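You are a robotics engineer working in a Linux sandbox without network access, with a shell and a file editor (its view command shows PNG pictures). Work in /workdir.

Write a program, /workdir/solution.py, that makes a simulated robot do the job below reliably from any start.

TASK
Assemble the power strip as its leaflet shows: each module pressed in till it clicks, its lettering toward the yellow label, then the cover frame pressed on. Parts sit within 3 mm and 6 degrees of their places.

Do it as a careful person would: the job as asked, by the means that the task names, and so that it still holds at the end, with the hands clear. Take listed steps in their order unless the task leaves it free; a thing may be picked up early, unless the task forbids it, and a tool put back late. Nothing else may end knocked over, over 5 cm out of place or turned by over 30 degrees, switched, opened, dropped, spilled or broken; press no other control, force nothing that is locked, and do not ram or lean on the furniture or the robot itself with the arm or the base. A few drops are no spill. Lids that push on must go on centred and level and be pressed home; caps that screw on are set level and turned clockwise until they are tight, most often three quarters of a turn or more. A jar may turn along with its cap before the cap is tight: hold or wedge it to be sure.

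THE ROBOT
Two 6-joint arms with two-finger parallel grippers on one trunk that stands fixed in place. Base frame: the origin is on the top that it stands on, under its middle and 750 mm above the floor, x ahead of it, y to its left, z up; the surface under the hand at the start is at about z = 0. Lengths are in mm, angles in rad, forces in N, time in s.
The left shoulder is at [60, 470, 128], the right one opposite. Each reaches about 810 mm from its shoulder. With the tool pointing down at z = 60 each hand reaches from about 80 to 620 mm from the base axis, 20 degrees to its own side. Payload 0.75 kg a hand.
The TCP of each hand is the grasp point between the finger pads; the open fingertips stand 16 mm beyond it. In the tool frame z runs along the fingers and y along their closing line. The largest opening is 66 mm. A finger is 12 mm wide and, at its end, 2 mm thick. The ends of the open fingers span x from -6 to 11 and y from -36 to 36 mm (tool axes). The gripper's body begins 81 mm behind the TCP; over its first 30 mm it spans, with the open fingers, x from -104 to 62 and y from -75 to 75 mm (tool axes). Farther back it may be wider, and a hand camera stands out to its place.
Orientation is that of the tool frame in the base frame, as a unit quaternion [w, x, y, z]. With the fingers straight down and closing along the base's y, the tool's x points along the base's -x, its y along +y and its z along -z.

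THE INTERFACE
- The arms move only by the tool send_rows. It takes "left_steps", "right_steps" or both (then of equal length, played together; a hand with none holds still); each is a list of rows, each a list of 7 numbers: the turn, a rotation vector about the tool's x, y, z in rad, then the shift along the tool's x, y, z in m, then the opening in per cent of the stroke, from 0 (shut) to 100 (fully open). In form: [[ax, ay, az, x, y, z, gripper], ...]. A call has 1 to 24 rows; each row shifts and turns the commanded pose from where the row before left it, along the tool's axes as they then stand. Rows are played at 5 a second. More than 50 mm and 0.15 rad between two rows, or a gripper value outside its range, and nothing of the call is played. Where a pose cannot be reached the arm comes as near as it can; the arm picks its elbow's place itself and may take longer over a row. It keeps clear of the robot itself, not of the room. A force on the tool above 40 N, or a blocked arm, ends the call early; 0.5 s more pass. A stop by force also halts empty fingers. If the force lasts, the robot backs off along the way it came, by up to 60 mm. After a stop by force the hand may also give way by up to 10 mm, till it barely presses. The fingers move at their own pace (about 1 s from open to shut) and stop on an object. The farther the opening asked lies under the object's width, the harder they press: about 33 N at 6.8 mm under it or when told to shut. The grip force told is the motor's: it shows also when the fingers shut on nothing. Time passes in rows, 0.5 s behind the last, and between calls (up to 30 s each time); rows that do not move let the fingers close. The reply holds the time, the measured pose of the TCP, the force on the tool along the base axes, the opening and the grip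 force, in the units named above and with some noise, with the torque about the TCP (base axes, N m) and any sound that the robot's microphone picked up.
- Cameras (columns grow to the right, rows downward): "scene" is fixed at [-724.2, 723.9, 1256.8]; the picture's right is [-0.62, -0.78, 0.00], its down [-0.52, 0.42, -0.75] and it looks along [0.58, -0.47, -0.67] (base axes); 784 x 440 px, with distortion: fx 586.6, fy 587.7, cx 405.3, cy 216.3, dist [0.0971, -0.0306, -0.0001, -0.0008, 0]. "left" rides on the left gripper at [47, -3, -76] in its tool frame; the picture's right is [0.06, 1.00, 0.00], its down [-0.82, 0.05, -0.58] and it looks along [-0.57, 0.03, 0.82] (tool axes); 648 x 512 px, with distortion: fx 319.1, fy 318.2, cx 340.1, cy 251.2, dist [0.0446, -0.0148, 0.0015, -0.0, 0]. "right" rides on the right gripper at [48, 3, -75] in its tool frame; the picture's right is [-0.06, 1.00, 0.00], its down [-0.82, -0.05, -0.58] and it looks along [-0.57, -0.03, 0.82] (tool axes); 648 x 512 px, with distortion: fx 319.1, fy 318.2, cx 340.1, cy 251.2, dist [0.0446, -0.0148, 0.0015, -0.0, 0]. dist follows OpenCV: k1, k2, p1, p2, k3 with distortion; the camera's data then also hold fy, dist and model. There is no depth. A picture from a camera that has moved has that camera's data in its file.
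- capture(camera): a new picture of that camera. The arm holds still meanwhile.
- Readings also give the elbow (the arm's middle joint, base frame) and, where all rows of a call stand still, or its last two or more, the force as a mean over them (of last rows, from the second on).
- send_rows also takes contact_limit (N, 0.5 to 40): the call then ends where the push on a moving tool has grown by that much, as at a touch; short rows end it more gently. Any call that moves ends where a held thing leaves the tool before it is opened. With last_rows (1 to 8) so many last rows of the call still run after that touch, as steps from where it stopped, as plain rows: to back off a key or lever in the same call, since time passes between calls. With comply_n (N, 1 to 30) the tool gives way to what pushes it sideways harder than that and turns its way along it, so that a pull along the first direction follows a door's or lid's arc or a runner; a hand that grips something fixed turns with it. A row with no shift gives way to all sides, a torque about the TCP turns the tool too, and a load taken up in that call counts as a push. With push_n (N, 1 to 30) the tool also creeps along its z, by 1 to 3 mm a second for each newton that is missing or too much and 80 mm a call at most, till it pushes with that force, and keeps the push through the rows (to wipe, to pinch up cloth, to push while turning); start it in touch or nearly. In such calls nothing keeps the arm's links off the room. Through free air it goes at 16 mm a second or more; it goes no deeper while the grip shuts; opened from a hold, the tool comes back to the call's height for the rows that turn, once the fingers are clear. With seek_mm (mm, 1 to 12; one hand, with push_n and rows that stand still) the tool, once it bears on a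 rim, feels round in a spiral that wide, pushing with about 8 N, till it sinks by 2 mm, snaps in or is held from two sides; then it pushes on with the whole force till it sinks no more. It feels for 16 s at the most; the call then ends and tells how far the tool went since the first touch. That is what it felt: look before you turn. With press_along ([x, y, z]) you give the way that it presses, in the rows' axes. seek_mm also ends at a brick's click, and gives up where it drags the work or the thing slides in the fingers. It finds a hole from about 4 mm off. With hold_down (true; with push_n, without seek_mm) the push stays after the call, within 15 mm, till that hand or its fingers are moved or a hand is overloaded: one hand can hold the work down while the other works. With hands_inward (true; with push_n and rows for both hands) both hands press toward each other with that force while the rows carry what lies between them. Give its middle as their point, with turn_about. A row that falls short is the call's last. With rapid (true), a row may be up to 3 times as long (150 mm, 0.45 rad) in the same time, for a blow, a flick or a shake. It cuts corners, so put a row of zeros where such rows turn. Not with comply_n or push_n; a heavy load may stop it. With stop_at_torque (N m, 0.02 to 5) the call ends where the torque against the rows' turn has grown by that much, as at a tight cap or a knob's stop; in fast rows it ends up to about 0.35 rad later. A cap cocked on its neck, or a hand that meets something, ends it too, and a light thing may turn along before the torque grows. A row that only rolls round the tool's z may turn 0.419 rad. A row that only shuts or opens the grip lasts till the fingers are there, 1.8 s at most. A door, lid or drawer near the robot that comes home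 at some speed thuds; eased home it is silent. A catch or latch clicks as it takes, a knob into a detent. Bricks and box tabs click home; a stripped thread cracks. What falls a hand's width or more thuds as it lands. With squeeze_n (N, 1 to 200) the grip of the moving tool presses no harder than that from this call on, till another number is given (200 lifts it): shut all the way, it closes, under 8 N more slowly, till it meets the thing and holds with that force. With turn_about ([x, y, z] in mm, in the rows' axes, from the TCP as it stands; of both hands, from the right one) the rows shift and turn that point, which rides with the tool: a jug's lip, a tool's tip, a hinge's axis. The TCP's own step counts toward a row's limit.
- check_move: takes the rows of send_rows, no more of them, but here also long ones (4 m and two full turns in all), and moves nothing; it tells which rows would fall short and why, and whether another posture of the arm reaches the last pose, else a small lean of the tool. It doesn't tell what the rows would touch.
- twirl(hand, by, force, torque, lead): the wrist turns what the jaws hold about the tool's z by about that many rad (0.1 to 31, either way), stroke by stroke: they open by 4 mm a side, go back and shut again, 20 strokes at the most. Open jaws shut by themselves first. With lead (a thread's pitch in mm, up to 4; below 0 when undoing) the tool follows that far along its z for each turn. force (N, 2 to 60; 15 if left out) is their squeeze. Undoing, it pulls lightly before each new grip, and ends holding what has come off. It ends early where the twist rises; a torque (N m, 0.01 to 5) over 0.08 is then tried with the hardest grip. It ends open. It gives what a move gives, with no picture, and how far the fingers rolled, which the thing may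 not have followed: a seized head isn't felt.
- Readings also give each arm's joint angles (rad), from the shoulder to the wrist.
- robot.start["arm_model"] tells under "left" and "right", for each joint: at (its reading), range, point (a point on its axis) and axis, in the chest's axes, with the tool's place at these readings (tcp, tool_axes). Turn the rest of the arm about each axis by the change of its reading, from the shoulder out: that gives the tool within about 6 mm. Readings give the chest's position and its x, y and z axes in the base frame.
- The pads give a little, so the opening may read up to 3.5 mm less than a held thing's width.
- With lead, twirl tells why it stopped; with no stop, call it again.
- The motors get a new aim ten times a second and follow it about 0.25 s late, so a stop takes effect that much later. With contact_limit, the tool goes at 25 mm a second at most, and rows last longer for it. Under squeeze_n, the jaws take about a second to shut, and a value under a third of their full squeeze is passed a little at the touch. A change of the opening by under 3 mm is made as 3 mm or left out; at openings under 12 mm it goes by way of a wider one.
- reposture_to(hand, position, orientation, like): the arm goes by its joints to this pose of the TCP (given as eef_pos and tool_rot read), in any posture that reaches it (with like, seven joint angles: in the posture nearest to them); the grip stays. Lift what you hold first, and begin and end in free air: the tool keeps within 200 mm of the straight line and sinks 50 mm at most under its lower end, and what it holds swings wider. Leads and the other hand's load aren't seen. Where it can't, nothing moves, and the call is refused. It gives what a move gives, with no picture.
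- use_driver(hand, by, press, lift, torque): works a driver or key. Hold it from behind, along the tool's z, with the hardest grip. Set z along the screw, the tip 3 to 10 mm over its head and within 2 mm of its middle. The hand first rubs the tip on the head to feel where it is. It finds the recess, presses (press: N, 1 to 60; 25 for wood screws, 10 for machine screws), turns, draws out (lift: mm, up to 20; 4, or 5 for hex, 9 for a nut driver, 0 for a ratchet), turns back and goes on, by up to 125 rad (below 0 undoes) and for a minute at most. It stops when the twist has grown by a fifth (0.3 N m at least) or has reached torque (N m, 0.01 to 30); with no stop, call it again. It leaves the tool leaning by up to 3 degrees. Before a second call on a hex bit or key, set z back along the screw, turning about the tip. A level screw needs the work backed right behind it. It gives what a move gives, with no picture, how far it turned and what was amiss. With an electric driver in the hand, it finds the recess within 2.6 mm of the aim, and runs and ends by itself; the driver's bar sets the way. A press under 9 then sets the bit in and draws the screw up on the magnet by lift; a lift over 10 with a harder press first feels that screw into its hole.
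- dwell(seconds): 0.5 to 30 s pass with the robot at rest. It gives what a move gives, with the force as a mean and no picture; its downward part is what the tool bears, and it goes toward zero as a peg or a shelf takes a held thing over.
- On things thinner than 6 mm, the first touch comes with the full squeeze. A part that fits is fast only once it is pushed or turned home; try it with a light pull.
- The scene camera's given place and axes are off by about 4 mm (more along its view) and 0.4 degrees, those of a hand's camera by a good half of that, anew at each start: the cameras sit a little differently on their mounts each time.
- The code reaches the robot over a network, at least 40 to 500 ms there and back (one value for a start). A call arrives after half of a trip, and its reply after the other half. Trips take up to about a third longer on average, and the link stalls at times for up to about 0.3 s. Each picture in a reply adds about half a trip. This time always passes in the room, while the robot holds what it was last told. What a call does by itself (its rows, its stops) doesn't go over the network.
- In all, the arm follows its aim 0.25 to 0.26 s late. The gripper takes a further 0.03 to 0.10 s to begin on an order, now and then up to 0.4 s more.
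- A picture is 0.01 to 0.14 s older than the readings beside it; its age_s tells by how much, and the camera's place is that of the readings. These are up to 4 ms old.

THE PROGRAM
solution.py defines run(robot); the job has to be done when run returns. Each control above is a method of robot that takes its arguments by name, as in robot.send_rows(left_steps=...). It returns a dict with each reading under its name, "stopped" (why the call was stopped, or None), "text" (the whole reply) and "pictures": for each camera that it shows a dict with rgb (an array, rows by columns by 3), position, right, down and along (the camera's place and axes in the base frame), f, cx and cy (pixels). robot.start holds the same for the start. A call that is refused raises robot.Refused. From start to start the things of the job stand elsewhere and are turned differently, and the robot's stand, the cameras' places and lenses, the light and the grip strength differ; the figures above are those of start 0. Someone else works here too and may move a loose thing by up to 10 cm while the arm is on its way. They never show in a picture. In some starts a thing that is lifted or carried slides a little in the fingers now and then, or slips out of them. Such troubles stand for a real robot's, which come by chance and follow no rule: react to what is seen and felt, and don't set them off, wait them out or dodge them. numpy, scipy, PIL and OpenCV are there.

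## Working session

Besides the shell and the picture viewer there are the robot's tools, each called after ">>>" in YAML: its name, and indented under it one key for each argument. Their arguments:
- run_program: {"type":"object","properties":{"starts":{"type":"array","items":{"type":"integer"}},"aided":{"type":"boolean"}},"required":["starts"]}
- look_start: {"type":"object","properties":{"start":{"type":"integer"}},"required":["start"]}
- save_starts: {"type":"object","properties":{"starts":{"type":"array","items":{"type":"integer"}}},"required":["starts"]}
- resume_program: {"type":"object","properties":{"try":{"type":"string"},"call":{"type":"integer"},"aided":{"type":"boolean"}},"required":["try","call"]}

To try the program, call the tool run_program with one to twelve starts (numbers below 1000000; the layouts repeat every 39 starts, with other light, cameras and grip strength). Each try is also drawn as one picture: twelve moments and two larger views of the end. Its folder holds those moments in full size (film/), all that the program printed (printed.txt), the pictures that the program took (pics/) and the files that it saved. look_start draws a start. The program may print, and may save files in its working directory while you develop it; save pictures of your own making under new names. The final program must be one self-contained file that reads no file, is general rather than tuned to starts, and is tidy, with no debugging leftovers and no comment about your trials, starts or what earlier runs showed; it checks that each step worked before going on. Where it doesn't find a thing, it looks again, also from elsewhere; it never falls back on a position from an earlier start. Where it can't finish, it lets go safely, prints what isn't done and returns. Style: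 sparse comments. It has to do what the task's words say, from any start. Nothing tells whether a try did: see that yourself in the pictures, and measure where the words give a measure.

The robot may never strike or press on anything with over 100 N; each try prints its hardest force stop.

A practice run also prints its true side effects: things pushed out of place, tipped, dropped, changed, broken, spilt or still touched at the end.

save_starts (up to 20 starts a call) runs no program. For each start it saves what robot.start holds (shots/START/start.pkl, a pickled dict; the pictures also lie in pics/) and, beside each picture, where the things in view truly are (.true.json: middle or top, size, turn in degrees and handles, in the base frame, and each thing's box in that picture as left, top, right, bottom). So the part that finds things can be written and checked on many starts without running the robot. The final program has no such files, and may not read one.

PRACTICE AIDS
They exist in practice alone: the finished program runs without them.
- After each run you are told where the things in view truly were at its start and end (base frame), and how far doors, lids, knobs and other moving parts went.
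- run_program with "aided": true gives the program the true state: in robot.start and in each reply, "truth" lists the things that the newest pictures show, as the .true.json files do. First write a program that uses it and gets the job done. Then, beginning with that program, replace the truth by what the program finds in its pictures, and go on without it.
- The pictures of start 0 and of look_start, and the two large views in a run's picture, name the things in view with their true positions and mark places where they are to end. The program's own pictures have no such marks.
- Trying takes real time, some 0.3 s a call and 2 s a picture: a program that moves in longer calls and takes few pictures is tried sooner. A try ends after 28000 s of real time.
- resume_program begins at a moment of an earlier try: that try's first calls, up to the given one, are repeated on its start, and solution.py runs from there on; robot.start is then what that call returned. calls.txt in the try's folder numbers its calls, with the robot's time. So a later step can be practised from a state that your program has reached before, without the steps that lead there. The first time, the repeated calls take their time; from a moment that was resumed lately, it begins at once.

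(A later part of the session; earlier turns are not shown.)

```bash
cd /workdir; cat src/h_world.py
```

```text
class Part:
    """A part lies on the table (mark), rides on a carrier (an arm or the housing), or is missing."""

    def __init__(self, kind):
        self.kind, self.size = kind, SIZE[kind]
        self.mark = self.carrier = self.offset = self.last_seen = None
        self.faced = self.fallen = False
        self.filled = ()

    @property
    def missing(self):
        return self.mark is None and self.carrier is None

    @property
    def pose(self):
        if self.carrier is None:
            return self.mark.pose
        return (self.carrier.tool if isinstance(self.carrier, Arm) else self.carrier.pose) @ self.offset

    @property
    def model(self):
        if self.kind in ORDER:
            return (MODELS if self.faced else BLANKS)[self.kind]
        return strip_model(self.kind, self.filled)

    def ride(self, carrier, offset):
        self.mark, self.carrier, self.offset = None, carrier, offset

    def lose(self):
        self.last_seen = self.last_seen if self.missing else resting(self.kind, self.pose)
        self.fallen = self.fallen or self.carrier is not None
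        self.mark = self.carrier = None
        self.faced = False


def grounded(view, kind, seen):
    """The resting pose on the line of sight to what was seen."""
    camera = view.camera
    T = camera @ seen
    height = resting(kind, T)[2, 3]
    T[:3, 3] = camera[:3, 3] + (T[:3, 3] - camera[:3, 3]) * (height - camera[2, 3]) / (T[2, 3] - camera[2, 3])
    return resting(kind, T)


def on_table(kind, where):
    rest = resting(kind, where)
    return distance(rest, where) < 5 and angle(inv(rest) @ where) < (8 if kind in ORDER else 2)


def looks_like(view, kind, seen, flat=True):
    """Whether the part's colour shows where it is taken to be."""
    if kind in ORDER:
        inside = fill(view.mask.shape, outline(view, kind, seen)) & (view.mask == 0)
        return inside.any() and view.tones[kind][inside].mean() > 0.3
    x, y, z = np.array(SIZE[kind]) / 2
    bare = []
    for lines in ((4 - y, y - 4), (-6, 6)):
        points = apply(seen, [(a, b, z) for a in np.linspace(4 - x, x - 4, 60) for b in lines])
        points = view.project(points[view.shows(points)])
        bare.append(view.sample(view.tones['table'], points).mean() if len(points) else np.nan)
    return bare[0] < 0.5 and (not flat or (bare[1] > 0.35) == (kind == 'cover'))


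class World:
    """What is known of the table, kept up to date from the hand cameras' views."""

    def __init__(self, arms):
        self.arms, self.landmarks, self.leaflet = arms, [], None
        self.housing, self.cover = Part('housing'), Part('cover')
        self.modules = [Part(kind) for kind, _ in BAYS]
        self.parts, self.seated = [self.housing, self.cover] + self.modules, []

    def lay(self, part, where):
        part.mark, part.carrier = Landmark(part.kind, where), None
        self.landmarks = [mark for mark in self.landmarks if mark.sightings] + [part.mark]

    def placed(self):
        return [part for part in self.parts if not part.missing
                and not (part.carrier is self.housing and self.housing.missing)]

    def load(self, arm):
        return next((part for part in self.parts if part.carrier is arm), None)

    def fitted(self):
        return [part for part in self.parts if part.carrier is self.housing]

    def solids(self, *left_out):
        feet = [shift(325, y, 0) for y in (-400, 0, 400)] if self.leaflet is None else [self.leaflet]
        return (robot_solids(self.arms) + [leaflet_solid(foot) for foot in feet]
                + [Solid(part.pose, part.size) for part in self.placed()
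                   if part not in left_out and not isinstance(part.carrier, Arm)])

    def hiding(self, camera, part):
        """The boxes, in the camera's frame, that may hide the part."""
        boxes = [(other.pose @ shift(*centre), size) for other in self.placed() for centre, size in blocks(other.kind)
                 if other is not part and not (part is self.housing and other in self.seated)]
        if self.leaflet is not None:
            solid = leaflet_solid(self.leaflet)
            boxes.append((inv(solid.inverse), 2 * solid.half))
        return [(inv(camera) @ where, size) for where, size in boxes]

    def in_view(self, view, part, where):
        seen = inv(view.camera) @ where
        share = len(view.visible(part.model, seen, self.hiding(view.camera, part))) \
            / max(part.model.facing(inv(seen)[:3, 3]).sum(), 1)
        needed = 0.2 if part.kind not in ORDER else 0.6 if on_table(part.kind, where) else 0.35
        return share > needed and distance(seen, EYE) < 560

    def confirm(self, view, part, where, reach=6):
        """The part's fit if the view shows it at about that place, else None."""
        others, expected = self.hiding(view.camera, part), inv(view.camera) @ where
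        flat = on_table(part.kind, where)
        doubt = spread(2 if flat else 5, 6)
        fit = max((view.track(part.model, expected, doubt, r, others, up_axis(where)) for r in (0, reach)),
                  key=lambda fit: fit.merit)
        found = view.camera @ fit.seen
        lean = np.degrees(np.arccos(min(found[2, :3] @ where[2, :3], 1)))
        sound = (fit.quality > 0.5 and lean < (4 if flat and part.kind not in ORDER else 9 if flat else 14)
                 and abs(found[2, 3] - where[2, 3]) < 4 + 0.04 * distance(expected, EYE)
                 and looks_like(view, part.kind, fit.seen, flat))
        return fit if sound else None

    def place(self, part, where):
        """Take the part to lie there, on the table or else on something."""
        if on_table(part.kind, where) or part is self.housing:
            self.lay(part, where)
        else:
            part.ride(self.housing, inv(self.housing.pose) @ where)

    def note(self, view, part, fit, afresh=False):
        if part.mark:
            where = grounded(view, part.kind, fit.seen)
            if afresh or distance(where, part.pose) > 3 + 0.02 * distance(fit.seen, EYE):
                self.lay(part, where)
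            part.mark.add(view, fit)
        else:
            part.offset = inv(self.housing.pose) @ view.camera @ fit.seen

    def recognise(self, view, part, fit):
        """Tell which way round the module lies, if the view shows its marks."""
        fit = find_face(view, part.kind, fit.seen, self.hiding(view.camera, part))
        if fit:
            part.faced = True
            self.note(view, part, fit, afresh=True)

    def see(self, view, wanted=None):
        """Update the loose parts that the view shows; gives their fits."""
        fits = {}
        for part in self.placed():
            if part in self.seated or part.carrier in self.arms or not self.in_view(view, part, part.pose):
                continue
            fit = self.confirm(view, part, part.pose, 20 if part is wanted else 6)
            if fit:
                fits[part] = fit
                self.note(view, part, fit)
                if part.kind in ORDER and not part.faced:
                    self.recognise(view, part, fit)
        calibrate(self.arms, self.landmarks)
        return fits

    def review(self, views):
        """Give up the loose parts that the views should show and don't, then search for all that are missing."""
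        shown = set().union(*(self.see(view) for view in views))
        for part in self.placed():
            if part not in shown and part not in self.seated and part.carrier not in self.arms:
                if sum(self.in_view(view, part, part.pose) for view in views) > 1:
                    part.lose()
        self.search(views)

    def clue(self, view, kind):
        """1 where the picture has the part's colour and no known thing explains it, -1 where it hasn't."""
        kinds = (kind,) if kind in ('orange', 'blue') else ('white', 'cover')
        boxes = [(part.pose @ shift(*centre), size + 2) for part in self.placed() if part.kind in kinds
                 for centre, size in blocks(part.kind)]
        if 'white' in kinds and self.leaflet is not None:
            solid = leaflet_solid(self.leaflet)
            boxes.append((inv(solid.inverse), 2 * solid.half))
        clue = 2 * view.tones['pale' if 'white' in kinds else kind] - 1
        for where, size in boxes:
            points = apply(inv(view.camera) @ where, load_spheres(EYE, size)[:, :3])
            points = view.project(points[(points[:, 2] > 20) & (abs(points[:, :2]).max(1) < 1.4 * points[:, 2])])
            if len(points) > 2:
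                known = fill(clue.shape, cv2.convexHull(points.astype(np.float32))[:, 0])
                clue[known] = np.minimum(clue[known], 0)
        return clue.astype(np.float32)

    def strays(self, views, part):
        """Places where the views may show the missing part, however it has fallen."""
        places = []
        for where in find_strays([(view, self.clue(view, part.kind)) for view in views], part.kind, part.last_seen[:3, 3]):
            for view in [view for view in views if self.in_view(view, part, where)][:3]:
                seen, others = inv(view.camera) @ where, self.hiding(view.camera, part)
                for reach in (10, 4, 0):
                    fit = view.track(part.model, seen, spread(8, 5), reach, others, up_axis(where))
                    seen = fit.seen
                if fit.quality > 0.5:
                    flat = on_table(part.kind, view.camera @ seen)
                    places.append(grounded(view, part.kind, seen) if flat else view.camera @ seen)
        return places

    def candidates(self, view, part):
        """Places where the view may show the missing part."""
        camera, others = view.camera, self.hiding(view.camera, part)
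        if part.kind not in ORDER:
            fit = find_strip(view, camera, part.kind, part.model, others)
            fits = [fit] if fit else []
        else:
            known = [other for other in self.placed() if other.kind == part.kind]
            taken = [outline(view, part.kind, inv(camera) @ other.pose) for other in known
                     if apply(inv(camera), other.pose[:3, 3])[2] > 40]
            fits = find_modules(view, camera, part.kind, taken, others)
        places = [grounded(view, part.kind, fit.seen) for fit in fits if fit.quality > 0.5]
        if part.kind not in ORDER:
            places += [where @ turn('z', 180) for where in places]
        return places

    def search(self, views):
        """Find the missing parts: of the places that one view suggests, the one that all views bear out best."""
        for kind in ['housing', 'cover'] + ORDER:
            missing = [part for part in self.parts if part.kind == kind and part.missing]
            if not missing:
                continue
            first = max(missing, key=lambda part: part.fallen)
            suggested = [where for view in views for where in self.candidates(view, first)]
            if first.fallen and len(views) > 1 and not self.housing.missing:
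                suggested += self.strays(views, first)
            places, rated = [], []
            for where in suggested:
                if not any(distance(where, other) < 2.5 and angle(inv(where) @ other) < 2 for other in places):
                    places.append(where)
            for where in places:
                shown = [view for view in views if self.in_view(view, first, where)]
                fits = [(view, self.confirm(view, first, where)) for view in shown]
                fits = [(view, fit) for view, fit in fits if fit]
                if len(fits) > first.fallen:
                    merit = sum((fit.quality - 0.45) * fit.count ** 0.5 for _, fit in fits)
                    rated.append((merit * len(fits) / len(shown), where, fits))
            for _, where, fits in sorted(rated, key=lambda entry: -entry[0]):
                if missing and self.has_room(first, where):
                    self.adopt(missing.pop(0), where, fits)

    def adopt(self, part, where, fits):
        self.place(part, where)
        if part.mark:
            for view, fit in fits:
                part.mark.add(view, fit)
            calibrate(self.arms, self.landmarks)
        for view, fit in sorted(fits, key=lambda entry: distance(entry[1].seen, EYE)):
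            if part.kind in ORDER and not part.faced:
                self.recognise(view, part, fit)

    def has_room(self, part, where):
        if part.kind == 'cover' and not on_table(part.kind, where):
            return True
        points = apply(where, corners(np.array(part.size) * [0.6, 0.3, 0]))
        depth = 0 if on_table(part.kind, where) else 10
        return all(solid.distance(np.vstack([points, where[:3, 3]])).min() > -depth for solid in self.solids(part)
                   if self.leaflet is not None or solid.bound < 200)

    def get_bearings(self, views):
        """A first calibration from the housing and the cover, then the leaflet's place."""
        for part in (self.housing, self.cover):
            found = [(view, find_strip(view, view.camera, part.kind, part.model)) for view in views]
            found = [(view, fit, view.camera @ fit.seen) for view, fit in found
                     if fit and fit.quality > 0.7 and looks_like(view, part.kind, fit.seen)]
            groups = [[(view, fit) for view, fit, other in found if distance(where, other) < 90
                       and angle(inv(where) @ other) < 15] for _, _, where in found]
            if groups:
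                group = max(groups, key=lambda group: sum((fit.quality - 0.6) * fit.count for _, fit in group))
                self.lay(part, group[0][0].camera @ group[0][1].seen)
                for view, fit in group:
                    part.mark.add(view, fit)
                calibrate(self.arms, self.landmarks, 6)
                part.lose()
        plans = np.array([from_above(view, view.camera, 0) for view in views])
        self.bare = plans.sum(0) / np.maximum((plans != 0).sum(0), 1).astype(np.float32)
        score, foot = find_leaflet(self.bare)
        if score > 0.1:
            self.leaflet = foot
```

```bash
cd /workdir; cat src/i_plan.py
```

```text
HOVER = 42.0
MAX_TILT = 57
WAYS_UP = [EYE, turn('x', 180)] + [turn(axis, degrees) for axis in 'xy' for degrees in (90, -90)]


def grasp_set(kind):
    """Tool poses in the part's frame."""
    grasps = []
    for side in (0, 180):
        fingers = turn('z', side) @ shift(*-TIP)
        if kind == 'cover':
            grasps += [shift(x, 0, -3.0) @ turn('y', 180 + tilt) @ fingers
                       for x in range(-60, 61, 20) for tilt in (0, -12, 12, -25, 25)]
            continue
        for across, quarter, tilt in itertools.product((EYE, turn('z', 90), turn('x', 90)), range(0, 360, 90),
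                                                       (0, 12, 25, 38, 45, 52, 65, 78)):
            grasps.append(across @ turn('y', quarter + tilt) @ shift(0, 0, -4) @ fingers)
    return np.array(grasps)


def grip_width(kind, grasp):
    return SIZE[kind][int(np.argmax(abs(grasp[:3, 1])))]


def open_gap(kind, grasp):
    return min(grip_width(kind, grasp) + 18, STROKE)


def bite(part):
    """How far the fingertips reach onto the held part."""
    grasp = inv(part.offset)
    back = -grasp[:3, 2]
    return ((np.array(part.size) / 2 - np.sign(back) * apply(grasp, TIP)) / np.maximum(abs(back), 1e-3)).min()


def tilt_of(tools):
    return np.degrees(np.arccos(np.clip(-tools[..., 2, 2], -1, 1)))


def effort(arm, tools, rise=HOVER):
    """A cost for working at these tool poses; infinite where they or the way down to them are out of reach."""
    low, high = arm.posture(tools), arm.posture(raised(tools, rise))
    reached = arm.allows(low) & arm.allows(high) & (abs(low - high).max(-1) < 1)
    stretch = np.maximum(1.0 - np.minimum(low, high)[..., 2], 0)
    cost = (tilt_of(tools) / 45) ** 2 + 2 * stretch ** 2 + 0.02 * abs(low[..., 5])
    for q in arm.trouble:
        cost += 1.5 * np.exp(-((low - q) ** 2).sum(-1) / 0.1)
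    return np.where(reached, cost, np.inf)


def crowding(arm, tools, spheres, solids, rise=HOVER):
    """A cost for the hand's nearness to things on the way down to these tool poses."""
    room = np.min([clearance(arm, arm.posture(raised(tools, z)), spheres, solids, table=False) for z in (0, rise / 2, rise)], 0)
    return np.where((room > 2) & (clearance(arm, arm.posture(tools), spheres, []) > 1.5),
                    np.maximum(1 - room / 14, 0) ** 2 * 1.5, np.inf)


def free_places(world, part):
    """Resting poses on bare table, with room around them."""
    solids = world.solids(part)
    spots = np.array([(x, y, 10.0) for x in range(90, 400, 20) for y in range(-360, 361, 20)])
    room = np.min([solid.distance(spots) for solid in solids], 0)
    bare = cv2.erode(world.bare, np.ones((25, 25), np.uint8))
    cell = np.rint((spots[:, :2] - [PLAN_X[0, 0], PLAN_Y[0, 0]]) / CELL).astype(int)
    room[(bare[cell[:, 0], cell[:, 1]] < 0) & (np.min([abs(spots[:, 1]) - 240, spots[:, 0] - 190], 0) > 0)] = 0
    room = np.minimum(room, 90) - 0.02 * abs(spots[:, 1])
    chosen = []
    while room.max() > 38 and len(chosen) < 30:
        chosen.append(spots[room.argmax()])
        room[np.linalg.norm(spots - chosen[-1], axis=1) < 65] = 0
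    ways = WAYS_UP[:1] if part.kind == 'cover' else WAYS_UP
    places = [resting(part.kind, shift(*spot) @ turn('z', yaw) @ way)
              for spot in chosen for way in ways for yaw in range(0, 360, 15 if part.kind == 'cover' else 30)]
    if part.kind == 'cover':
        rim = load_spheres(EYE, part.size)[:, :3]
        places = [T for T in places if min(solid.distance(apply(T, rim)).min() for solid in solids) > 12]
    return places


def plan_move(world, part, goal, detours=False):
    """The cheapest chain of picks and puts that takes the part to the goal.

    Gives its cost and its first step: the arm, the grasp, and where to put the part (None for the goal).
    """
    grasps, solids, held = grasp_set(part.kind), world.solids(part), part.carrier in world.arms
    if held:
        grasps = np.concatenate([[inv(part.offset)], grasps])
    places = np.array([part.pose, goal] + (free_places(world, part) if detours else []))
    upward = places[:, 2, :3]
    usable = (upward @ grasps[:, :3, 2].T < -np.cos(np.radians(MAX_TILT))) & (abs(upward @ grasps[:, :3, 1].T) < 0.5)
    usable[1] &= abs(grasps[:, 1, 1]) > 0.9
    p, g = np.nonzero(usable)
    cost = np.full((len(places), 2, len(grasps)), np.inf)
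    for a, arm in enumerate(world.arms):
        cost[p, a, g] = effort(arm, places[p] @ grasps[g])
    cost[1] *= 2.5
    cost[2:] += np.where(places[2:, 2, 3] > 15, 1.0, 0)[:, None, None]
    # The camera should look along the housing, and see the part's face.
    ahead = goal @ grasps @ shift(-70, 0, 0)
    cost[1] += abs(apply(inv(world.housing.pose), ahead[:, :3, 3])[:, 0]) / 400
    cost[1] += (grasps @ world.arms[0].mount)[:, 2, 3] < 55
    cost += abs(grasps[:, 0, 3] + grasps[:, 0, :3] @ TIP) / 60 * (part.kind == 'cover')
    if held:
        cost[0] = np.inf
        cost[0, world.arms.index(part.carrier), 0] = 0
        cost[1, :, 0] += 0 if part.faced else np.inf
    gaps = np.array([open_gap(part.kind, grasp) for grasp in grasps])
    checked, best = {0} if held else set(), (np.inf, None)
    while True:
        togo = np.where(np.arange(len(places)) == 1, 0, np.inf)
        for _ in range(4):
            holding = (cost + togo[:, None, None]).min(0)
            togo = np.minimum(togo, (cost + holding).min((1, 2)) + 2)
        if not np.isfinite(togo[0]):
            break
        chain, steps = [0], []
        while chain[-1] != 1 and len(chain) < 6:
            a, g = np.unravel_index((cost[chain[-1]] + holding).argmin(), holding.shape)
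            chain.append(int((cost[:, a, g] + togo).argmin()))
            steps.append((world.arms[a], grasps[g], None if chain[-1] == 1 else places[chain[-1]]))
        if checked.issuperset(chain):
            best = togo[0], steps[0]
            break
        for p in set(chain) - checked:
            checked.add(p)
            for (a, arm), gap in itertools.product(enumerate(world.arms), set(gaps)):
                g = np.flatnonzero(np.isfinite(cost[p, a]) & (gaps == gap))
                if len(g):
                    cost[p, a, g] += crowding(arm, places[p] @ grasps[g], hand_spheres(gap), solids)
    return best if detours or best[0] < 5 else plan_move(world, part, goal, True)


def plan_press(world, spot, gap):
    """The arm and tool pose for pressing on a spot of the housing's, the fingers across it if they are open."""
    solids, options = world.solids(world.housing, *world.fitted()), []
    tools = np.array([spot @ pointing_down(0, 0, 0, yaw, tilt) @ shift(*-TIP)
                      for yaw in range(0, 360, 180 if gap else 15) for tilt in (0, -12, 12, -25, 25)])
    for arm in world.arms:
        cost = 3 * effort(arm, tools) + 0.1 * abs(arm.posture(tools) - arm.q).sum(1)
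        reached = np.isfinite(cost)
        if reached.any():
            cost[reached] += crowding(arm, tools[reached], hand_spheres(gap), solids)
        options.append((cost.min(), arm, tools[cost.argmin()]))
    cost, arm, tool = min(options, key=lambda option: option[0])
    if not np.isfinite(cost):
        raise Failed('no hand can press there')
    return arm, tool


def plan_look(world, target, facing=None, avoid=(), distances=(170, 240)):
    """The arm and tool pose for a clear look at a point, from the side that facing points to if given."""
    solids, spheres, options = world.solids(), hand_spheres(STROKE), []
    boxes = [Solid(where, size) for where, size in world.hiding(EYE, None)] + robot_solids(world.arms)
    boxes = [box for box in boxes if box.distance(target) > 1]
    for arm in [arm for arm in world.arms if not world.load(arm)]:
        tools = []
        for yaw, tilt, off_axis, far in itertools.product(range(0, 360, 15), (-20, 0, 20), (12, 38), distances):
            T = pointing_down(0, 0, 0, yaw, tilt)
            sight = turn('y', -off_axis)[:3, 2] * far
            tools.append(shift(*target - apply(T, arm.mount[:3, 3] + sight)) @ T)
        tools = np.array(tools)
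        q, eyes = arm.posture(tools), (tools @ arm.mount)[:, :3, 3]
        far = np.linalg.norm(eyes - target, axis=1)
        back = (eyes - target) / far[:, None]
        cost = far / 200 + 0.15 * abs(q - arm.q).sum(1) - 3 * back @ (UP if facing is None else facing)
        for eye in avoid:
            cost += 3 * np.exp(-(np.linalg.norm(eyes - eye, axis=1) / 90) ** 2)
        sights = target + back[:, None] * np.linspace(22, 170, 20)[:, None]
        good = arm.allows(q) & (back[:, 2] > 0.55) & (np.min([box.distance(sights).min(1) for box in boxes], 0) > 5)
        good[good] = clearance(arm, q[good], spheres, solids) > 18
        options += [(c, arm, T) for c, T in zip(cost[good], tools[good])]
    if not options:
        raise Failed('there is no place to look from')
    return min(options, key=lambda option: option[0])[1:]
```

```bash
cd /workdir; cat src/j_job.py; cat dev/trace.py dev/inject.py dev/ex6.py dev/hook.py dev/lib.py dev/t28.py dev/t29.py
```

```text
# Poses for a look round: x, y toward the arm's own side, z, yaw, tilt. The last is where an arm waits.
SURVEY = [(220, 160, 270, 75, 20), (140, 80, 270, 0, 20), (260, 280, 270, -90, 20),
          (340, 240, 270, -165, 20), (180, 360, 270, 0, 20)]


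class Hands:
    """The moves that the job is made of."""

    def __init__(self, robot):
        self.arms = [Arm(robot, side) for side in ('left', 'right')]
        self.world = World(self.arms)
        self.busy = set(self.arms)

    def move(self, arm, postures, touch=False):
        stopped = arm.follow(postures, touch)
        if stopped:
            raise Failed(f'the {arm.side} arm {stopped}')

    def descend(self, arm, target, heights, touch=False):
        """Come down on the target by stages, each making up for the last one's error."""
        for height in heights:
            self.move(arm, arm.line(raised(target, height), 4 if touch else 10), touch)

    def rise(self, arm, height):
        """Go straight up, as far as the arm can."""
        postures = arm.line(raised(arm.tool, height), 15)
        reached = np.cumprod(arm.allows(postures)).astype(bool)
        if reached.any():
            self.move(arm, postures[reached])

    def swing_to(self, arm, target):
        spheres, part = hand_spheres(arm.gap), self.world.load(arm)
        if part:
            spheres = np.vstack([spheres, load_spheres(part.offset, part.size)])
        route = find_route(arm, arm.posture(target), spheres, self.world.solids())
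        if route is None:
            arm.trouble.append(arm.posture(target))
            raise Failed(f'the {arm.side} arm has no clear way')
        for q in route:
            self.move(arm, arm.swing(q))

    def survey_pose(self, arm, k):
        x, y, z, yaw, tilt = SURVEY[k]
        return pointing_down(x, y * arm.sign, z, yaw * arm.sign, tilt)

    def park(self, arm):
        if arm in self.busy:
            self.swing_to(arm, self.survey_pose(arm, -1))
            self.busy.remove(arm)

    def travel(self, arm, target):
        self.park(self.arms[1 - self.arms.index(arm)])
        self.busy.add(arm)
        self.swing_to(arm, target)

    def look_round(self):
        views = []
        for arm in self.arms:
            if not self.world.load(arm):
                arm.set_gap(STROKE)
                for k in range(len(SURVEY)):
                    self.travel(arm, self.survey_pose(arm, k))
                    views.append(arm.look())
                self.busy.remove(arm)
        return views

    def look_at(self, point, earlier, facing=None, distances=(170, 240)):
        arm, tool = plan_look(self.world, point, facing, [view.camera[:3, 3] for view in earlier], distances)
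        arm.set_gap(STROKE)
        self.travel(arm, tool)
        return arm.look()

    def begin(self):
        for arm in self.arms:
            self.move(arm, arm.line(shift(min(300 - arm.tool[0, 3], 0), 0, 0) @ arm.tool, 40))
            self.park(arm)
        views = self.look_round()
        for arm in self.arms:
            mounts = (fit_mount(view) for view in views if view.arm is arm)
            arm.mount = next((mount for mount in mounts if mount is not None), arm.mount)
        for view in views:
            view.mask_fingers(inv(view.arm.mount), view.gap)
        self.world.get_bearings(views)
        self.world.search(views)

    def find(self, part):
        """Look for a missing part: near where it was, then all over the table."""
        views = []
        while part.missing and part.last_seen is not None and len(views) < 3:
            views.append(self.look_at(part.last_seen[:3, 3], views, distances=(260, 320)))
            if len(views) > part.fallen:
                self.world.review(views)
        if part.missing:
            self.world.review(views + self.look_round())
        if part.missing:
            raise Failed(f'the {part.kind} part is not to be found')

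    def inspect(self, part):
        """Look closely at a module till it is clear which way round it lies, or which side is hidden."""
        views = []
        while not part.faced and len(views) < 3:
            where = part.pose
            if views and where[:3, 2] @ views[-1].camera[:3, 2] < 0:
                where = where @ turn('x', 180)
            facing = None if up_axis(where) == 2 else where[:3, 2]
            views.append(self.look_at(where[:3, 3], views, facing))
            if part not in self.world.see(views[-1], part):
                part.lose()
                self.world.search(views)
                if part.missing:
                    raise Failed(f'the {part.kind} module is not where it was')
        if not part.faced:
            where = part.pose
            slants = [where[:3, 2] @ (view.camera - where)[:3, 3] / distance(view.camera, where) for view in views]
            self.world.place(part, where @ turn('x', 180 * (max(slants) > -min(slants))))

    def sight(self, view, part):
        """Where the view shows the part to be."""
        fit = self.world.see(view, part).get(part)
        if not fit:
            part.lose()
            raise Failed(f'the {part.kind} part is not where it was')
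        return grounded(view, part.kind, fit.seen) if part.kind in ORDER and part.mark else view.camera @ fit.seen

    def pick(self, arm, part, grasp):
        planned = part.pose
        arm.set_gap(open_gap(part.kind, grasp))
        self.travel(arm, raised(planned @ grasp, HOVER))
        where = self.sight(arm.look(), part)
        if distance(where, planned) > 12 or angle(inv(where) @ planned) > 12:
            raise Failed(f'the {part.kind} part has moved')
        self.descend(arm, where @ grasp, [24])
        where = self.sight(arm.look(), part)
        self.descend(arm, where @ grasp, [16, 6, 0])
        arm.set_gap(0)
        if abs(arm.gap + 1.5 - grip_width(part.kind, grasp)) > 3:
            arm.trouble.append(arm.q)
            arm.set_gap(open_gap(part.kind, grasp))
            raise Failed(f'the fingers missed the {part.kind} part')
        part.ride(arm, inv(arm.tool) @ where)
        self.rise(arm, HOVER + 8)
        if not self.check_hold(arm.look(), part) or bite(part) < 4:
            arm.trouble.append(arm.q)
            self.set_down(arm, part, where)
            raise Failed(f'the {part.kind} part sits badly in the fingers')

    def check_hold(self, view, part):
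        """See how the part sits in the fingers; False if the picture doesn't tell."""
        arm, fits = view.arm, []
        for slide, swing in itertools.product((0, 6), (0, -12, 12)):
            seen = inv(arm.mount) @ shift(*TIP + [0, 0, slide]) @ turn('y', swing) @ shift(*-TIP) @ part.offset
            others = self.world.hiding(view.camera, part)
            fit = view.track(part.model, seen, spread(5, 5), 16, others)
            fits.append(view.track(part.model, fit.seen, spread(5, 5), 0, others))
            if fits[-1].quality > 0.7:
                break
        fit = max(fits, key=lambda fit: fit.merit)
        if fit.quality < 0.5:
            return False
        if part.kind in ORDER:
            faced = find_face(view, part.kind, fit.seen)
            if faced:
                fit, part.faced = faced, True
        part.offset = arm.mount @ fit.seen
        return True

    def release(self, arm, part):
        arm.set_gap(min(grip_width(part.kind, inv(part.offset)) + 14, STROKE))

    def put(self, arm, part, place):
        self.travel(arm, raised(place @ inv(part.offset), HOVER))
        self.check_hold(arm.look(), part)
        self.set_down(arm, part, place)

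    def set_down(self, arm, part, place):
        self.descend(arm, place @ inv(part.offset), [16, 6])
        self.descend(arm, place @ inv(part.offset), [0], touch=True)
        self.release(arm, part)
        self.world.place(part, place)
        self.rise(arm, HOVER + 8)

    def aim(self, arm, part, bay):
        """The tool pose that has the held part on its seat, from one picture of both."""
        view = arm.look()
        if not self.check_hold(view, part):
            part.faced = False
            raise Failed(f'the {part.kind} part has slipped')
        return self.sight(view, self.world.housing) @ seat(bay) @ inv(part.offset)

    def insert(self, arm, part, bay):
        housing = self.world.housing
        rim, catch = (12, 3) if bay is None else (BAY_DEPTH, 8.5)
        self.travel(arm, raised(housing.pose @ seat(bay) @ inv(part.offset), HOVER + 6))
        self.descend(arm, self.aim(arm, part, bay), [rim + 18, rim + 11])
        for _ in range(4):
            target = self.aim(arm, part, bay)
            self.descend(arm, target, [rim + 6, rim + 3])
            self.descend(arm, target, [catch], touch=True)
            self.aim(arm, part, bay)
            if (inv(seat(bay)) @ inv(housing.pose) @ part.pose)[2, 3] < rim - 2.5:
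                break
            self.rise(arm, 16)
            self.descend(arm, target, [rim + 11])
        else:
            arm.trouble.append(arm.q)
            raise Failed(f'the {part.kind} part does not go in')
        self.release(arm, part)
        part.ride(housing, inv(housing.pose) @ part.pose)
        self.rise(arm, 30)
        self.sight(arm.look(), part)

    def press(self, part, spot, gap):
        """Press down on a spot till something clicks; gives whether it did, and how far above the spot that ended."""
        arm, tool = plan_press(self.world, self.world.housing.pose @ spot, gap)
        arm.set_gap(gap)
        self.travel(arm, raised(tool, 35))
        self.descend(arm, tool, [20, 13])
        for height in range(8, -8, -3):
            self.descend(arm, tool, [height], touch=True)
            if arm.force[2] > 9:
                break
        clicks = arm.clicks
        for force in (14, 18, 22, 26, 29, 32, 34, 35, 36):
            if arm.bear(force) or arm.clicks > clicks:
                break
        height = (arm.tool - tool)[2, 3]
        self.rise(arm, 50)
        return arm.clicks > clicks, height


class Job(Hands):
    def fetch(self, kind, goal):
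        """Pick up the loose part of that kind that is easiest to bring to the goal."""
        parts = [part for part in self.world.parts if part.kind == kind and part not in self.world.seated]
        for part in parts:
            if part.missing:
                self.find(part)
            if kind in ORDER and not part.faced:
                self.inspect(part)
        _, step, part = min(((*plan_move(self.world, part, goal), part) for part in parts), key=lambda plan: plan[0])
        if step is None:
            raise Failed(f'no hand can take the {kind} part')
        self.pick(step[0], part, step[1])
        return part

    def advance(self, bay):
        """Take the part for that bay one step further; True once it is home."""
        world, kind = self.world, 'cover' if bay is None else BAYS[bay][0]
        if world.housing.missing:
            self.find(world.housing)
        goal = raised(world.housing.pose @ seat(bay), 6)
        part = next((part for part in map(world.load, self.arms) if part), None) or self.fetch(kind, goal)
        if kind == 'cover':
            part.faced = True
        step = plan_move(world, part, goal)[1]
        if step is None:
            raise Failed(f'there is no place for the {kind} part')
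        if step[2] is not None:
            self.put(part.carrier, part, step[2])
            return False
        self.insert(part.carrier, part, bay)
        top = seat(bay) @ shift(0, 0, part.size[2] / 2)
        if bay is None:
            any(self.press(part, top @ shift(x, 0, 0), 49)[0] for x in (0, -70, 70))
        else:
            self.press(part, top, 0)
            world.housing.filled += (bay,)
        part.ride(world.housing, seat(bay))
        world.seated.append(part)
        return True

    def recover(self, trouble):
        for arm in self.busy:
            part = self.world.load(arm)
            if part:
                arm.set_gap(0)
                if arm.gap < 12:
                    part.lose()
            if arm.tool[2, 3] < 90:
                self.rise(arm, 100 - arm.tool[2, 3])

    def install(self, bay):
        for _ in range(8):
            try:
                if self.advance(bay):
                    return
            except Failed as trouble:
                self.recover(trouble)
        raise Failed('too many tries')

    def assemble(self):
        self.begin()
        for bay in sorted(range(len(BAYS)), key=lambda bay: ORDER.index(BAYS[bay][0])) + [None]:
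            self.install(bay)
        for arm in self.arms:
            self.park(arm)
OUT=[]
ROBOT=[None]
def say(*a): OUT.append(' '.join(str(x) for x in a))
def dv(T): return (to_vec(T)*[57.3,57.3,57.3,1,1,1]).round(1)
def N(): return '#%d'%(len(ROBOT[0].log)-1)
def traced(cls, name, after=None, before=None):
    f=getattr(cls,name)
    def g(self,*a,**k):
        m=before(self,*a,**k) if before else None
        r=f(self,*a,**k)
        if after: after(self,r,*a,**k)
        return r
    setattr(cls,name,g)
def truth(kinds):
    return [(t['name'][:2],*[int(c) for c in t['centre']],int(t['yaw']),t['tilt']) for t in ROBOT[0].truth or [] if t['name'][:2] in kinds and 'yaw' in t]
def near_truth(part,T):
    c=[t for t in truth([{'housing':'st'}.get(part.kind,part.kind[:2])])]
    return min(c,key=lambda t:np.linalg.norm(np.array(t[1:4])-T[:3,3])) if c else None
def _send(a,r,rows,**k):
    n=notes(a.text)
    if n or r or k: say('  ',N(),a.side[0],{x:y for x,y in k.items() if x!='press_along'},r and r[:90],n,'F',a.force,'z %.1f'%a.tool[2,3])
traced(Arm,'send',_send)
traced(Arm,'bear',lambda a,r,f: say('   bear',f,'F',a.force.round(),'z %.1f'%a.tool[2,3]))
_ch=Hands.check_hold
def ch(s,view,part):
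    o=part.offset; r=_ch(s,view,part); say('  ',N(),'hold',r,dv(inv(o)@part.offset),'gap',view.gap,'rel',dv(inv(s.world.housing.pose)@part.pose) if not s.world.housing.missing else '',near_truth(part,part.pose)); return r
Hands.check_hold=ch
traced(World,'see',lambda w,r,v,*k: say('  ',N(),'see',' '.join('%s%.2f'%(p.kind[0],f.quality) for p,f in r.items())))
traced(World,'search',lambda w,r,v: say('  ',N(),'search',len(v),'missing',[p.kind for p in w.parts if p.missing]))
traced(Hands,'pick',None,lambda s,a,p,g: say(N(),'PICK',p.kind,a.side,p.pose[:3,3].round(),'tilt',tilt_of(p.pose@g).round(),'faced',p.faced))
traced(Hands,'put',None,lambda s,a,p,T: say(N(),'PUT',p.kind,T[:3,3].round(),'tilt',tilt_of(T@inv(p.offset)).round()))
traced(Hands,'insert',lambda s,r,a,p,b: say('  ',N(),'left at',near_truth(p,p.pose)),lambda s,a,p,b: say(N(),'INSERT',p.kind,b,'tilt',tilt_of(s.world.housing.pose@inv(p.offset)).round()))
traced(Hands,'press',lambda s,r,p,*k,**kk: say(N(),'PRESSED',r[0],round(float(r[1]),1)))
traced(Hands,'inspect',lambda s,r,p: say(N(),'INSPECTED',p.kind,p.faced))
traced(Hands,'find',None,lambda s,p: say(N(),'FIND',p.kind))
traced(Job,'recover',None,lambda s,t: say(N(),'TROUBLE',t))

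RNG=np.random.default_rng(int(time.time())); DONE=set()
_ins=Hands.insert
def ins(s,arm,part,bay):
    if bay not in DONE and RNG.random()<DROP:
        DONE.add(bay); H=s.world.housing.pose
        for _ in range(200):
            x=RNG.uniform(-110,110) if bay is not None else RNG.uniform(-50,50)
            T=H@shift(x,RNG.uniform(-32,32),RNG.uniform(52,66) if bay is not None else 50)@turn('z',RNG.uniform(-70,70)*RNG.choice([.1,1]))@inv(part.offset)
            q=arm.posture(T)
            if arm.allows(q) and clearance(arm,q,np.vstack([hand_spheres(66),load_spheres(part.offset,part.size)]),s.world.solids())[0]>8: break
        s.travel(arm,T); say(N(),'INJECT DROP'); arm.set_gap(66); raise Failed('injected')
    return _ins(s,arm,part,bay)
Hands.insert=ins
DROP=.8
traced(World,'adopt',lambda w,r,p,T,fits: say('  ',N(),'adopt',p.kind,T[:3,3].round(),'lean %.0f'%angle(inv(levelled(T))@T),'up',up_axis(T),'faced',p.faced,['%.2f'%f.quality for v,f in fits],near_truth(p,T)) if p.fallen else 0)

def run(robot):
    robot=ROBOT[0]=Logger(robot); t=time.time()
    try: Job(robot).assemble()
    except Exception: say(traceback.format_exc()); print(traceback.format_exc().split("\n")[-2])
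    say('real %.0f cpu %.0f'%(time.time()-t,time.process_time()))
    robot.save(); open('out.txt','w').write('\n'.join(OUT))
import pickle, traceback, time
np.set_printoptions(precision=2, suppress=True, linewidth=170)
class Logger:
    def __init__(s, robot):
        s.r=robot; s.start=robot.start; s.Refused=robot.Refused; s.log=[('start',{},s.pack(robot.start))]; s.last=robot.start; s.truth=robot.start.get('truth')
    def pack(s, r):
        r=dict(r)
        if r.get('pictures'):
            r['pictures']={c:{k:(cv2.imencode('.png',v)[1] if k=='rgb' else v) for k,v in p.items()} for c,p in r['pictures'].items()}
        return r
    def __getattr__(s, name):
        def call(**kw):
            r=getattr(s.r,name)(**kw); s.log.append((name,kw,s.pack(r)))
            if 'time_s' in r and 'left_eef_pos' in r: s.last=r
            if r.get('truth'): s.truth=r['truth']
            return r
        return call
    def save(s): pickle.dump(s.log,open('log.pkl','wb'))
def notes(text): return [l for l in text.split('\n') if not l.startswith(('left_','right_','chest','time_s')) and 'joints allow' not in l and 'stops so far' not in l and not l.startswith('stopped')]
import sys,glob,pickle
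exec(''.join(open(f).read() for f in sorted(glob.glob('/workdir/src/[a-z]_*.py'))))
sys.path.insert(0,'/workdir'); sys.path.insert(0,'/workdir/dev')
from mont import mont
from data import shots
np.set_printoptions(precision=2,suppress=True,linewidth=170)
def bgr(v,s=1): return cv2.resize((255*(v.rgb[...,::-1]/255.)**.6).astype(np.uint8),None,fx=s,fy=s,interpolation=cv2.INTER_CUBIC)
def draw(v,model,seen,im=None,s=1,col=(0,0,255),others=()):
    if im is None: im=bgr(v,s)
    i=v.visible(model,seen,others)
    for x,y in (v.project(apply(seen,model.points[i]))+.5)*s-.5: cv2.circle(im,(int(round(x)),int(round(y))),1 if s>1.5 else 0,col,-1)
    return im
def tpose(t):
    T=shift(*t['centre'])@turn('z',t['yaw'])
    return T@turn('y',90) if t['tilt'] else T
def kind(t):
    return {'st':'housing','wh':'white','or':'orange','bl':'blue','co':'cover','po':'leaflet'}.get(t['name'][:2])
import json
class FakeRobot:
    def __init__(s,st): s.start=pickle.load(open(f'/workdir/shots/{st}/start.pkl','rb'))
def layout(st):
    T={}
    for c in ['scene','left','right']:
        for t in json.load(open(f'/workdir/shots/{st}/pics/000_{c}.true.json'))['things']:
            if 'size' in t and kind(t): T[(t['name'],tuple(t['centre']))]=t
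    return list(T.values())
def leaflet_foot(t): return shift(*t['centre'][:2],0)@turn('z',t['yaw']+90)@shift(-96.5,0,0)
def unpack(r):
    r=dict(r)
    if r.get('pictures'): r['pictures']={c:{k:(cv2.imdecode(v,1) if k=='rgb' else v) for k,v in p.items()} for c,p in r['pictures'].items()}
    return r
def load(run): return pickle.load(open(f'/workdir/runs/{run}/log.pkl','rb'))
def views(run):
    "arms and the hand views of a logged run"
    L=load(run)
    class R: start=unpack(L[0][2])
    arms={s:Arm(R,s) for s in ('left','right')}; V=[]
    for i,(n,kw,r) in enumerate(L):
        if 'left_eef_pos' in r:
            for a in arms.values(): a.read(r)
        if n=='capture' and kw['camera']!='scene':
            R.capture=staticmethod(lambda camera: unpack(r)); v=arms[kw['camera']].look(); v.call=i; v.truth=r.get('truth'); V.append(v)
    return list(arms.values()),V
RUNS8=[f'008_start{s}' for s in (0,1,3,5,8,11,13,15,22,25,26,27)]
def commands(run):
    "per send_rows call: index, side, commanded joints (end), measured joints, reply, kwargs"
    L=load(run)
    class R: start=unpack(L[0][2])
    arms={s:Arm(R,s) for s in ('left','right')}; C={s:a.linkage.forward(a.q) for s,a in arms.items()}; out=[]
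    for i,(n,kw,r) in enumerate(L):
        if n=='capture' and kw['camera']!='scene':
            a=arms[kw['camera']]; p=r['pictures'][a.side]; u,_,v=np.linalg.svd(np.c_[p['right'],p['down'],p['along']])
            out.append((i,a.side,a.linkage.inverse(C[a.side]),a.linkage.inverse(pose(u@v,p['position'])@inv(a.given_mount)),None,None))
        if n!='send_rows': continue
        s='left' if 'left_steps' in kw else 'right'; a=arms[s]; a.read(r)
        for row in kw[s+'_steps']: C[s]=C[s]@from_vec(np.r_[row[:3],np.array(row[3:6])*1000])
        if r['stopped'] or 'push_n' in kw or 'commanded pose is now' in r['text']: C[s]=a.linkage.forward(a.q)
        out.append((i,s,a.linkage.inverse(C[s]),a.q,r,kw))
    return out
def pic(run,i,s=1):
    r=unpack(load(run)[i][2]); return bgr(View(list(r['pictures'].values())[0]),s)
def caps(run): return [i for i,(n,_,_) in enumerate(load(run)) if n=='capture']
exec(open('/workdir/dev/lib.py').read()); import time
arms,V=views('015_start0'); W=World(arms); S=V[:10]
for a in arms: a.mount=next(m for m in (fit_mount(v) for v in S if v.arm is a) if m is not None)
for v in V: v.mask_fingers(inv(v.arm.mount),v.gap)
W.get_bearings(S); W.search(S)
p=min((p for p in W.modules),key=lambda p:np.linalg.norm(p.pose[:3,3]-[245,-213,13])); p.ride(W.housing,shift(-30,20,40)); p.lose()
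U=[v for v in V if v.call in (45,48)]; t=time.time(); W.review(U); print(time.time()-t,p.missing or (p.pose.round(2),p.faced))



print(p.fallen,W.housing.missing,[q.missing for q in W.parts])
for T in find_strays([(v,W.clue(v,'white')) for v in U],'white',p.last_seen[:3,3])[:5]: print(T[:3,3],T[2,:3],[W.in_view(v,p,T) for v in U])
for T in W.strays(U,p)[:6]: print(T[:3,3],T[2,:3],[f and f.quality for f in [W.confirm(v,p,T) for v in U]],W.has_room(p,T))
T=find_strays([(v,W.clue(v,'white')) for v in U],'white',p.last_seen[:3,3])[0]; ims=[]
for v in U:
    seen=inv(v.camera)@T; o=W.hiding(v.camera,p); c=v.project(seen[:3,3]).astype(int)
    for reach in (None,10,4,0):
        if reach is not None: f=v.track(p.model,seen,spread(8,5),reach,o,2); seen=f.seen; print(reach,f.quality,f.count,(v.camera@seen)[:3,3])
        im=draw(v,p.model,seen,s=2,others=o); ims.append(im[2*c[1]-130:2*c[1]+130,2*c[0]-130:2*c[0]+130])
mont(ims,'/workdir/v/a.png',4,1)
exec(open('/workdir/dev/lib.py').read())
for run in ['015_start0','015_start2','015_start4']+RUNS8[1:12:2]:
    arms,V=views(run); W=World(arms); S=V[:10]
    for a in arms: a.mount=next((m for m in (fit_mount(v) for v in S if v.arm is a) if m is not None),a.mount)
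    for v in S: v.mask_fingers(inv(v.arm.mount),v.gap)
    W.get_bearings(S); W.search(S); R={'housing':[],'cover':[],'white':[]}
    for v in S:
        log=np.log(cv2.GaussianBlur(v.rgb.astype(np.float32),(0,0),1.2)+8).mean(2); t=np.median(log[(v.tones['table']>.9)&(v.mask==0)])
        for p in W.placed():
            if p.kind not in R or not W.in_view(v,p,p.pose): continue
            f=W.confirm(v,p,p.pose)
            if not f: continue
            x,y,z=np.array(p.size)/2; P=apply(f.seen,[(a,b,z) for a in np.linspace(4-x,x-4,30) for b in ((4-y,y-4) if p.kind!='white' else (3,y-4))]); P=P[v.shows(P)]
            if len(P): R[p.kind]+=list(v.sample(log,v.project(P))-t)
    print(run,{k:np.percentile(x,[5,50,95]).round(2).tolist() for k,x in R.items() if x})
```

```bash
cd /workdir; time python dev/t28.py
```

```text
0.6294963359832764 True
True False [False, False, False, False, True, False, False, False]
[  91.97 -121.9    41.  ] [0. 0. 1.] [np.True_, np.True_]
[  91.97 -121.9    56.  ] [ 0.   -0.71  0.71] [np.True_, np.True_]
[  88.97 -118.9    46.  ] [ 0.   -0.71  0.71] [np.True_, np.True_]
[  91.97 -118.9    46.  ] [-0.26  0.25  0.93] [np.True_, np.True_]
[  91.97 -121.9    56.  ] [-0.71  0.    0.71] [np.True_, np.True_]
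10 0.911377434644358 138 [  91.23 -121.63   46.79]
4 0.9008797846661806 138 [  91.14 -121.64   47.07]
0 0.9007434628397077 138 [  91.14 -121.63   47.08]
10 0.6959747366938326 164 [  92.   -120.02   45.55]
4 0.7051364201544228 164 [  91.97 -119.95   45.59]
0 0.7039329313107526 164 [  91.97 -119.94   45.61]
real	0m48.536s
user	1m16.929s
sys	0m0.759s
```

```bash
cd /workdir; sed -i "s/p=min((p for p in W.modules),/p=min((p for p in W.modules if p.kind=='white'),/" dev/t28.py; time python dev/t28.py; grep -E "PICK|TROUBLE|FIND" runs/015_start0/out.txt | head
```

```text
5.604197263717651 (array([[   0.9 ,   -0.43,    0.01,   92.46],
       [   0.43,    0.9 ,   -0.  , -120.01],
       [  -0.01,    0.  ,    1.  ,   46.39],
       [   0.  ,    0.  ,    0.  ,    1.  ]]), True)
True False [False, False, False, False, False, False, False, False]
[-34.03 -61.9   66.  ] [-0.71 -0.5   0.5 ] [np.False_, np.True_]
[-34.03 -55.9   66.  ] [-0.5  -0.61  0.61] [np.False_, np.True_]
[-55.03 -73.9   56.  ] [-0.71  0.35  0.61] [np.False_, np.True_]
[-34.03 -58.9   66.  ] [-0.5   0.61  0.61] [np.False_, np.True_]
[-37.03 -52.9   66.  ] [0.   0.87 0.5 ] [np.False_, np.True_]
10 0.14582292466316502 23 [-34.21 -65.56  64.3 ]
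4 0.3328024051667253 27 [-33.49 -63.85  65.14]
0 0.3160916152930481 25 [-33.74 -64.37  64.91]
10 0.12110223386852259 182 [-31.51 -56.15  66.77]
4 0.13039432671487636 182 [-31.65 -56.22  66.97]
0 0.14398414161762035 182 [-32.28 -56.7   67.26]
#28 PICK white right [ 250. -211.   13.] tilt 0.0 faced True
#41 TROUBLE the right arm stopped in row 24 (right hand): the held thing left the tool; the commanded pose is now the measured one
#42 FIND white
#77 TROUBLE the white part is not to be found
#77 FIND white
#111 TROUBLE the white part is not to be found
#111 FIND white
#145 TROUBLE the white part is not to be found
#145 FIND white
#179 TROUBLE the white part is not to be foundTraceback (most recent call last):
  File "/workdir/dev/t28.py", line 20, in <module>
    mont(ims,'/workdir/v/a.png',4,1)
    ~~~~^^^^^^^^^^^^^^^^^^^^^^^^^^^^
  File "/workdir/mont.py", line 9, in mont
    cv2.putText(im,str(lab),(3,14),0,0.45,(0,255,255),1)
    ~~~~~~~~~~~^^^^^^^^^^^^^^^^^^^^^^^^^^^^^^^^^^^^^^^^^
cv2.error: OpenCV(4.12.0) :-1: error: (-5:Bad argument) in function 'putText'
> Overload resolution failed:
>  - Layout of the output array img is incompatible with cv::Mat
>  - Expected Ptr<cv::UMat> for argument 'img'


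real	1m7.958s
user	1m48.795s
sys	0m0.719s
```

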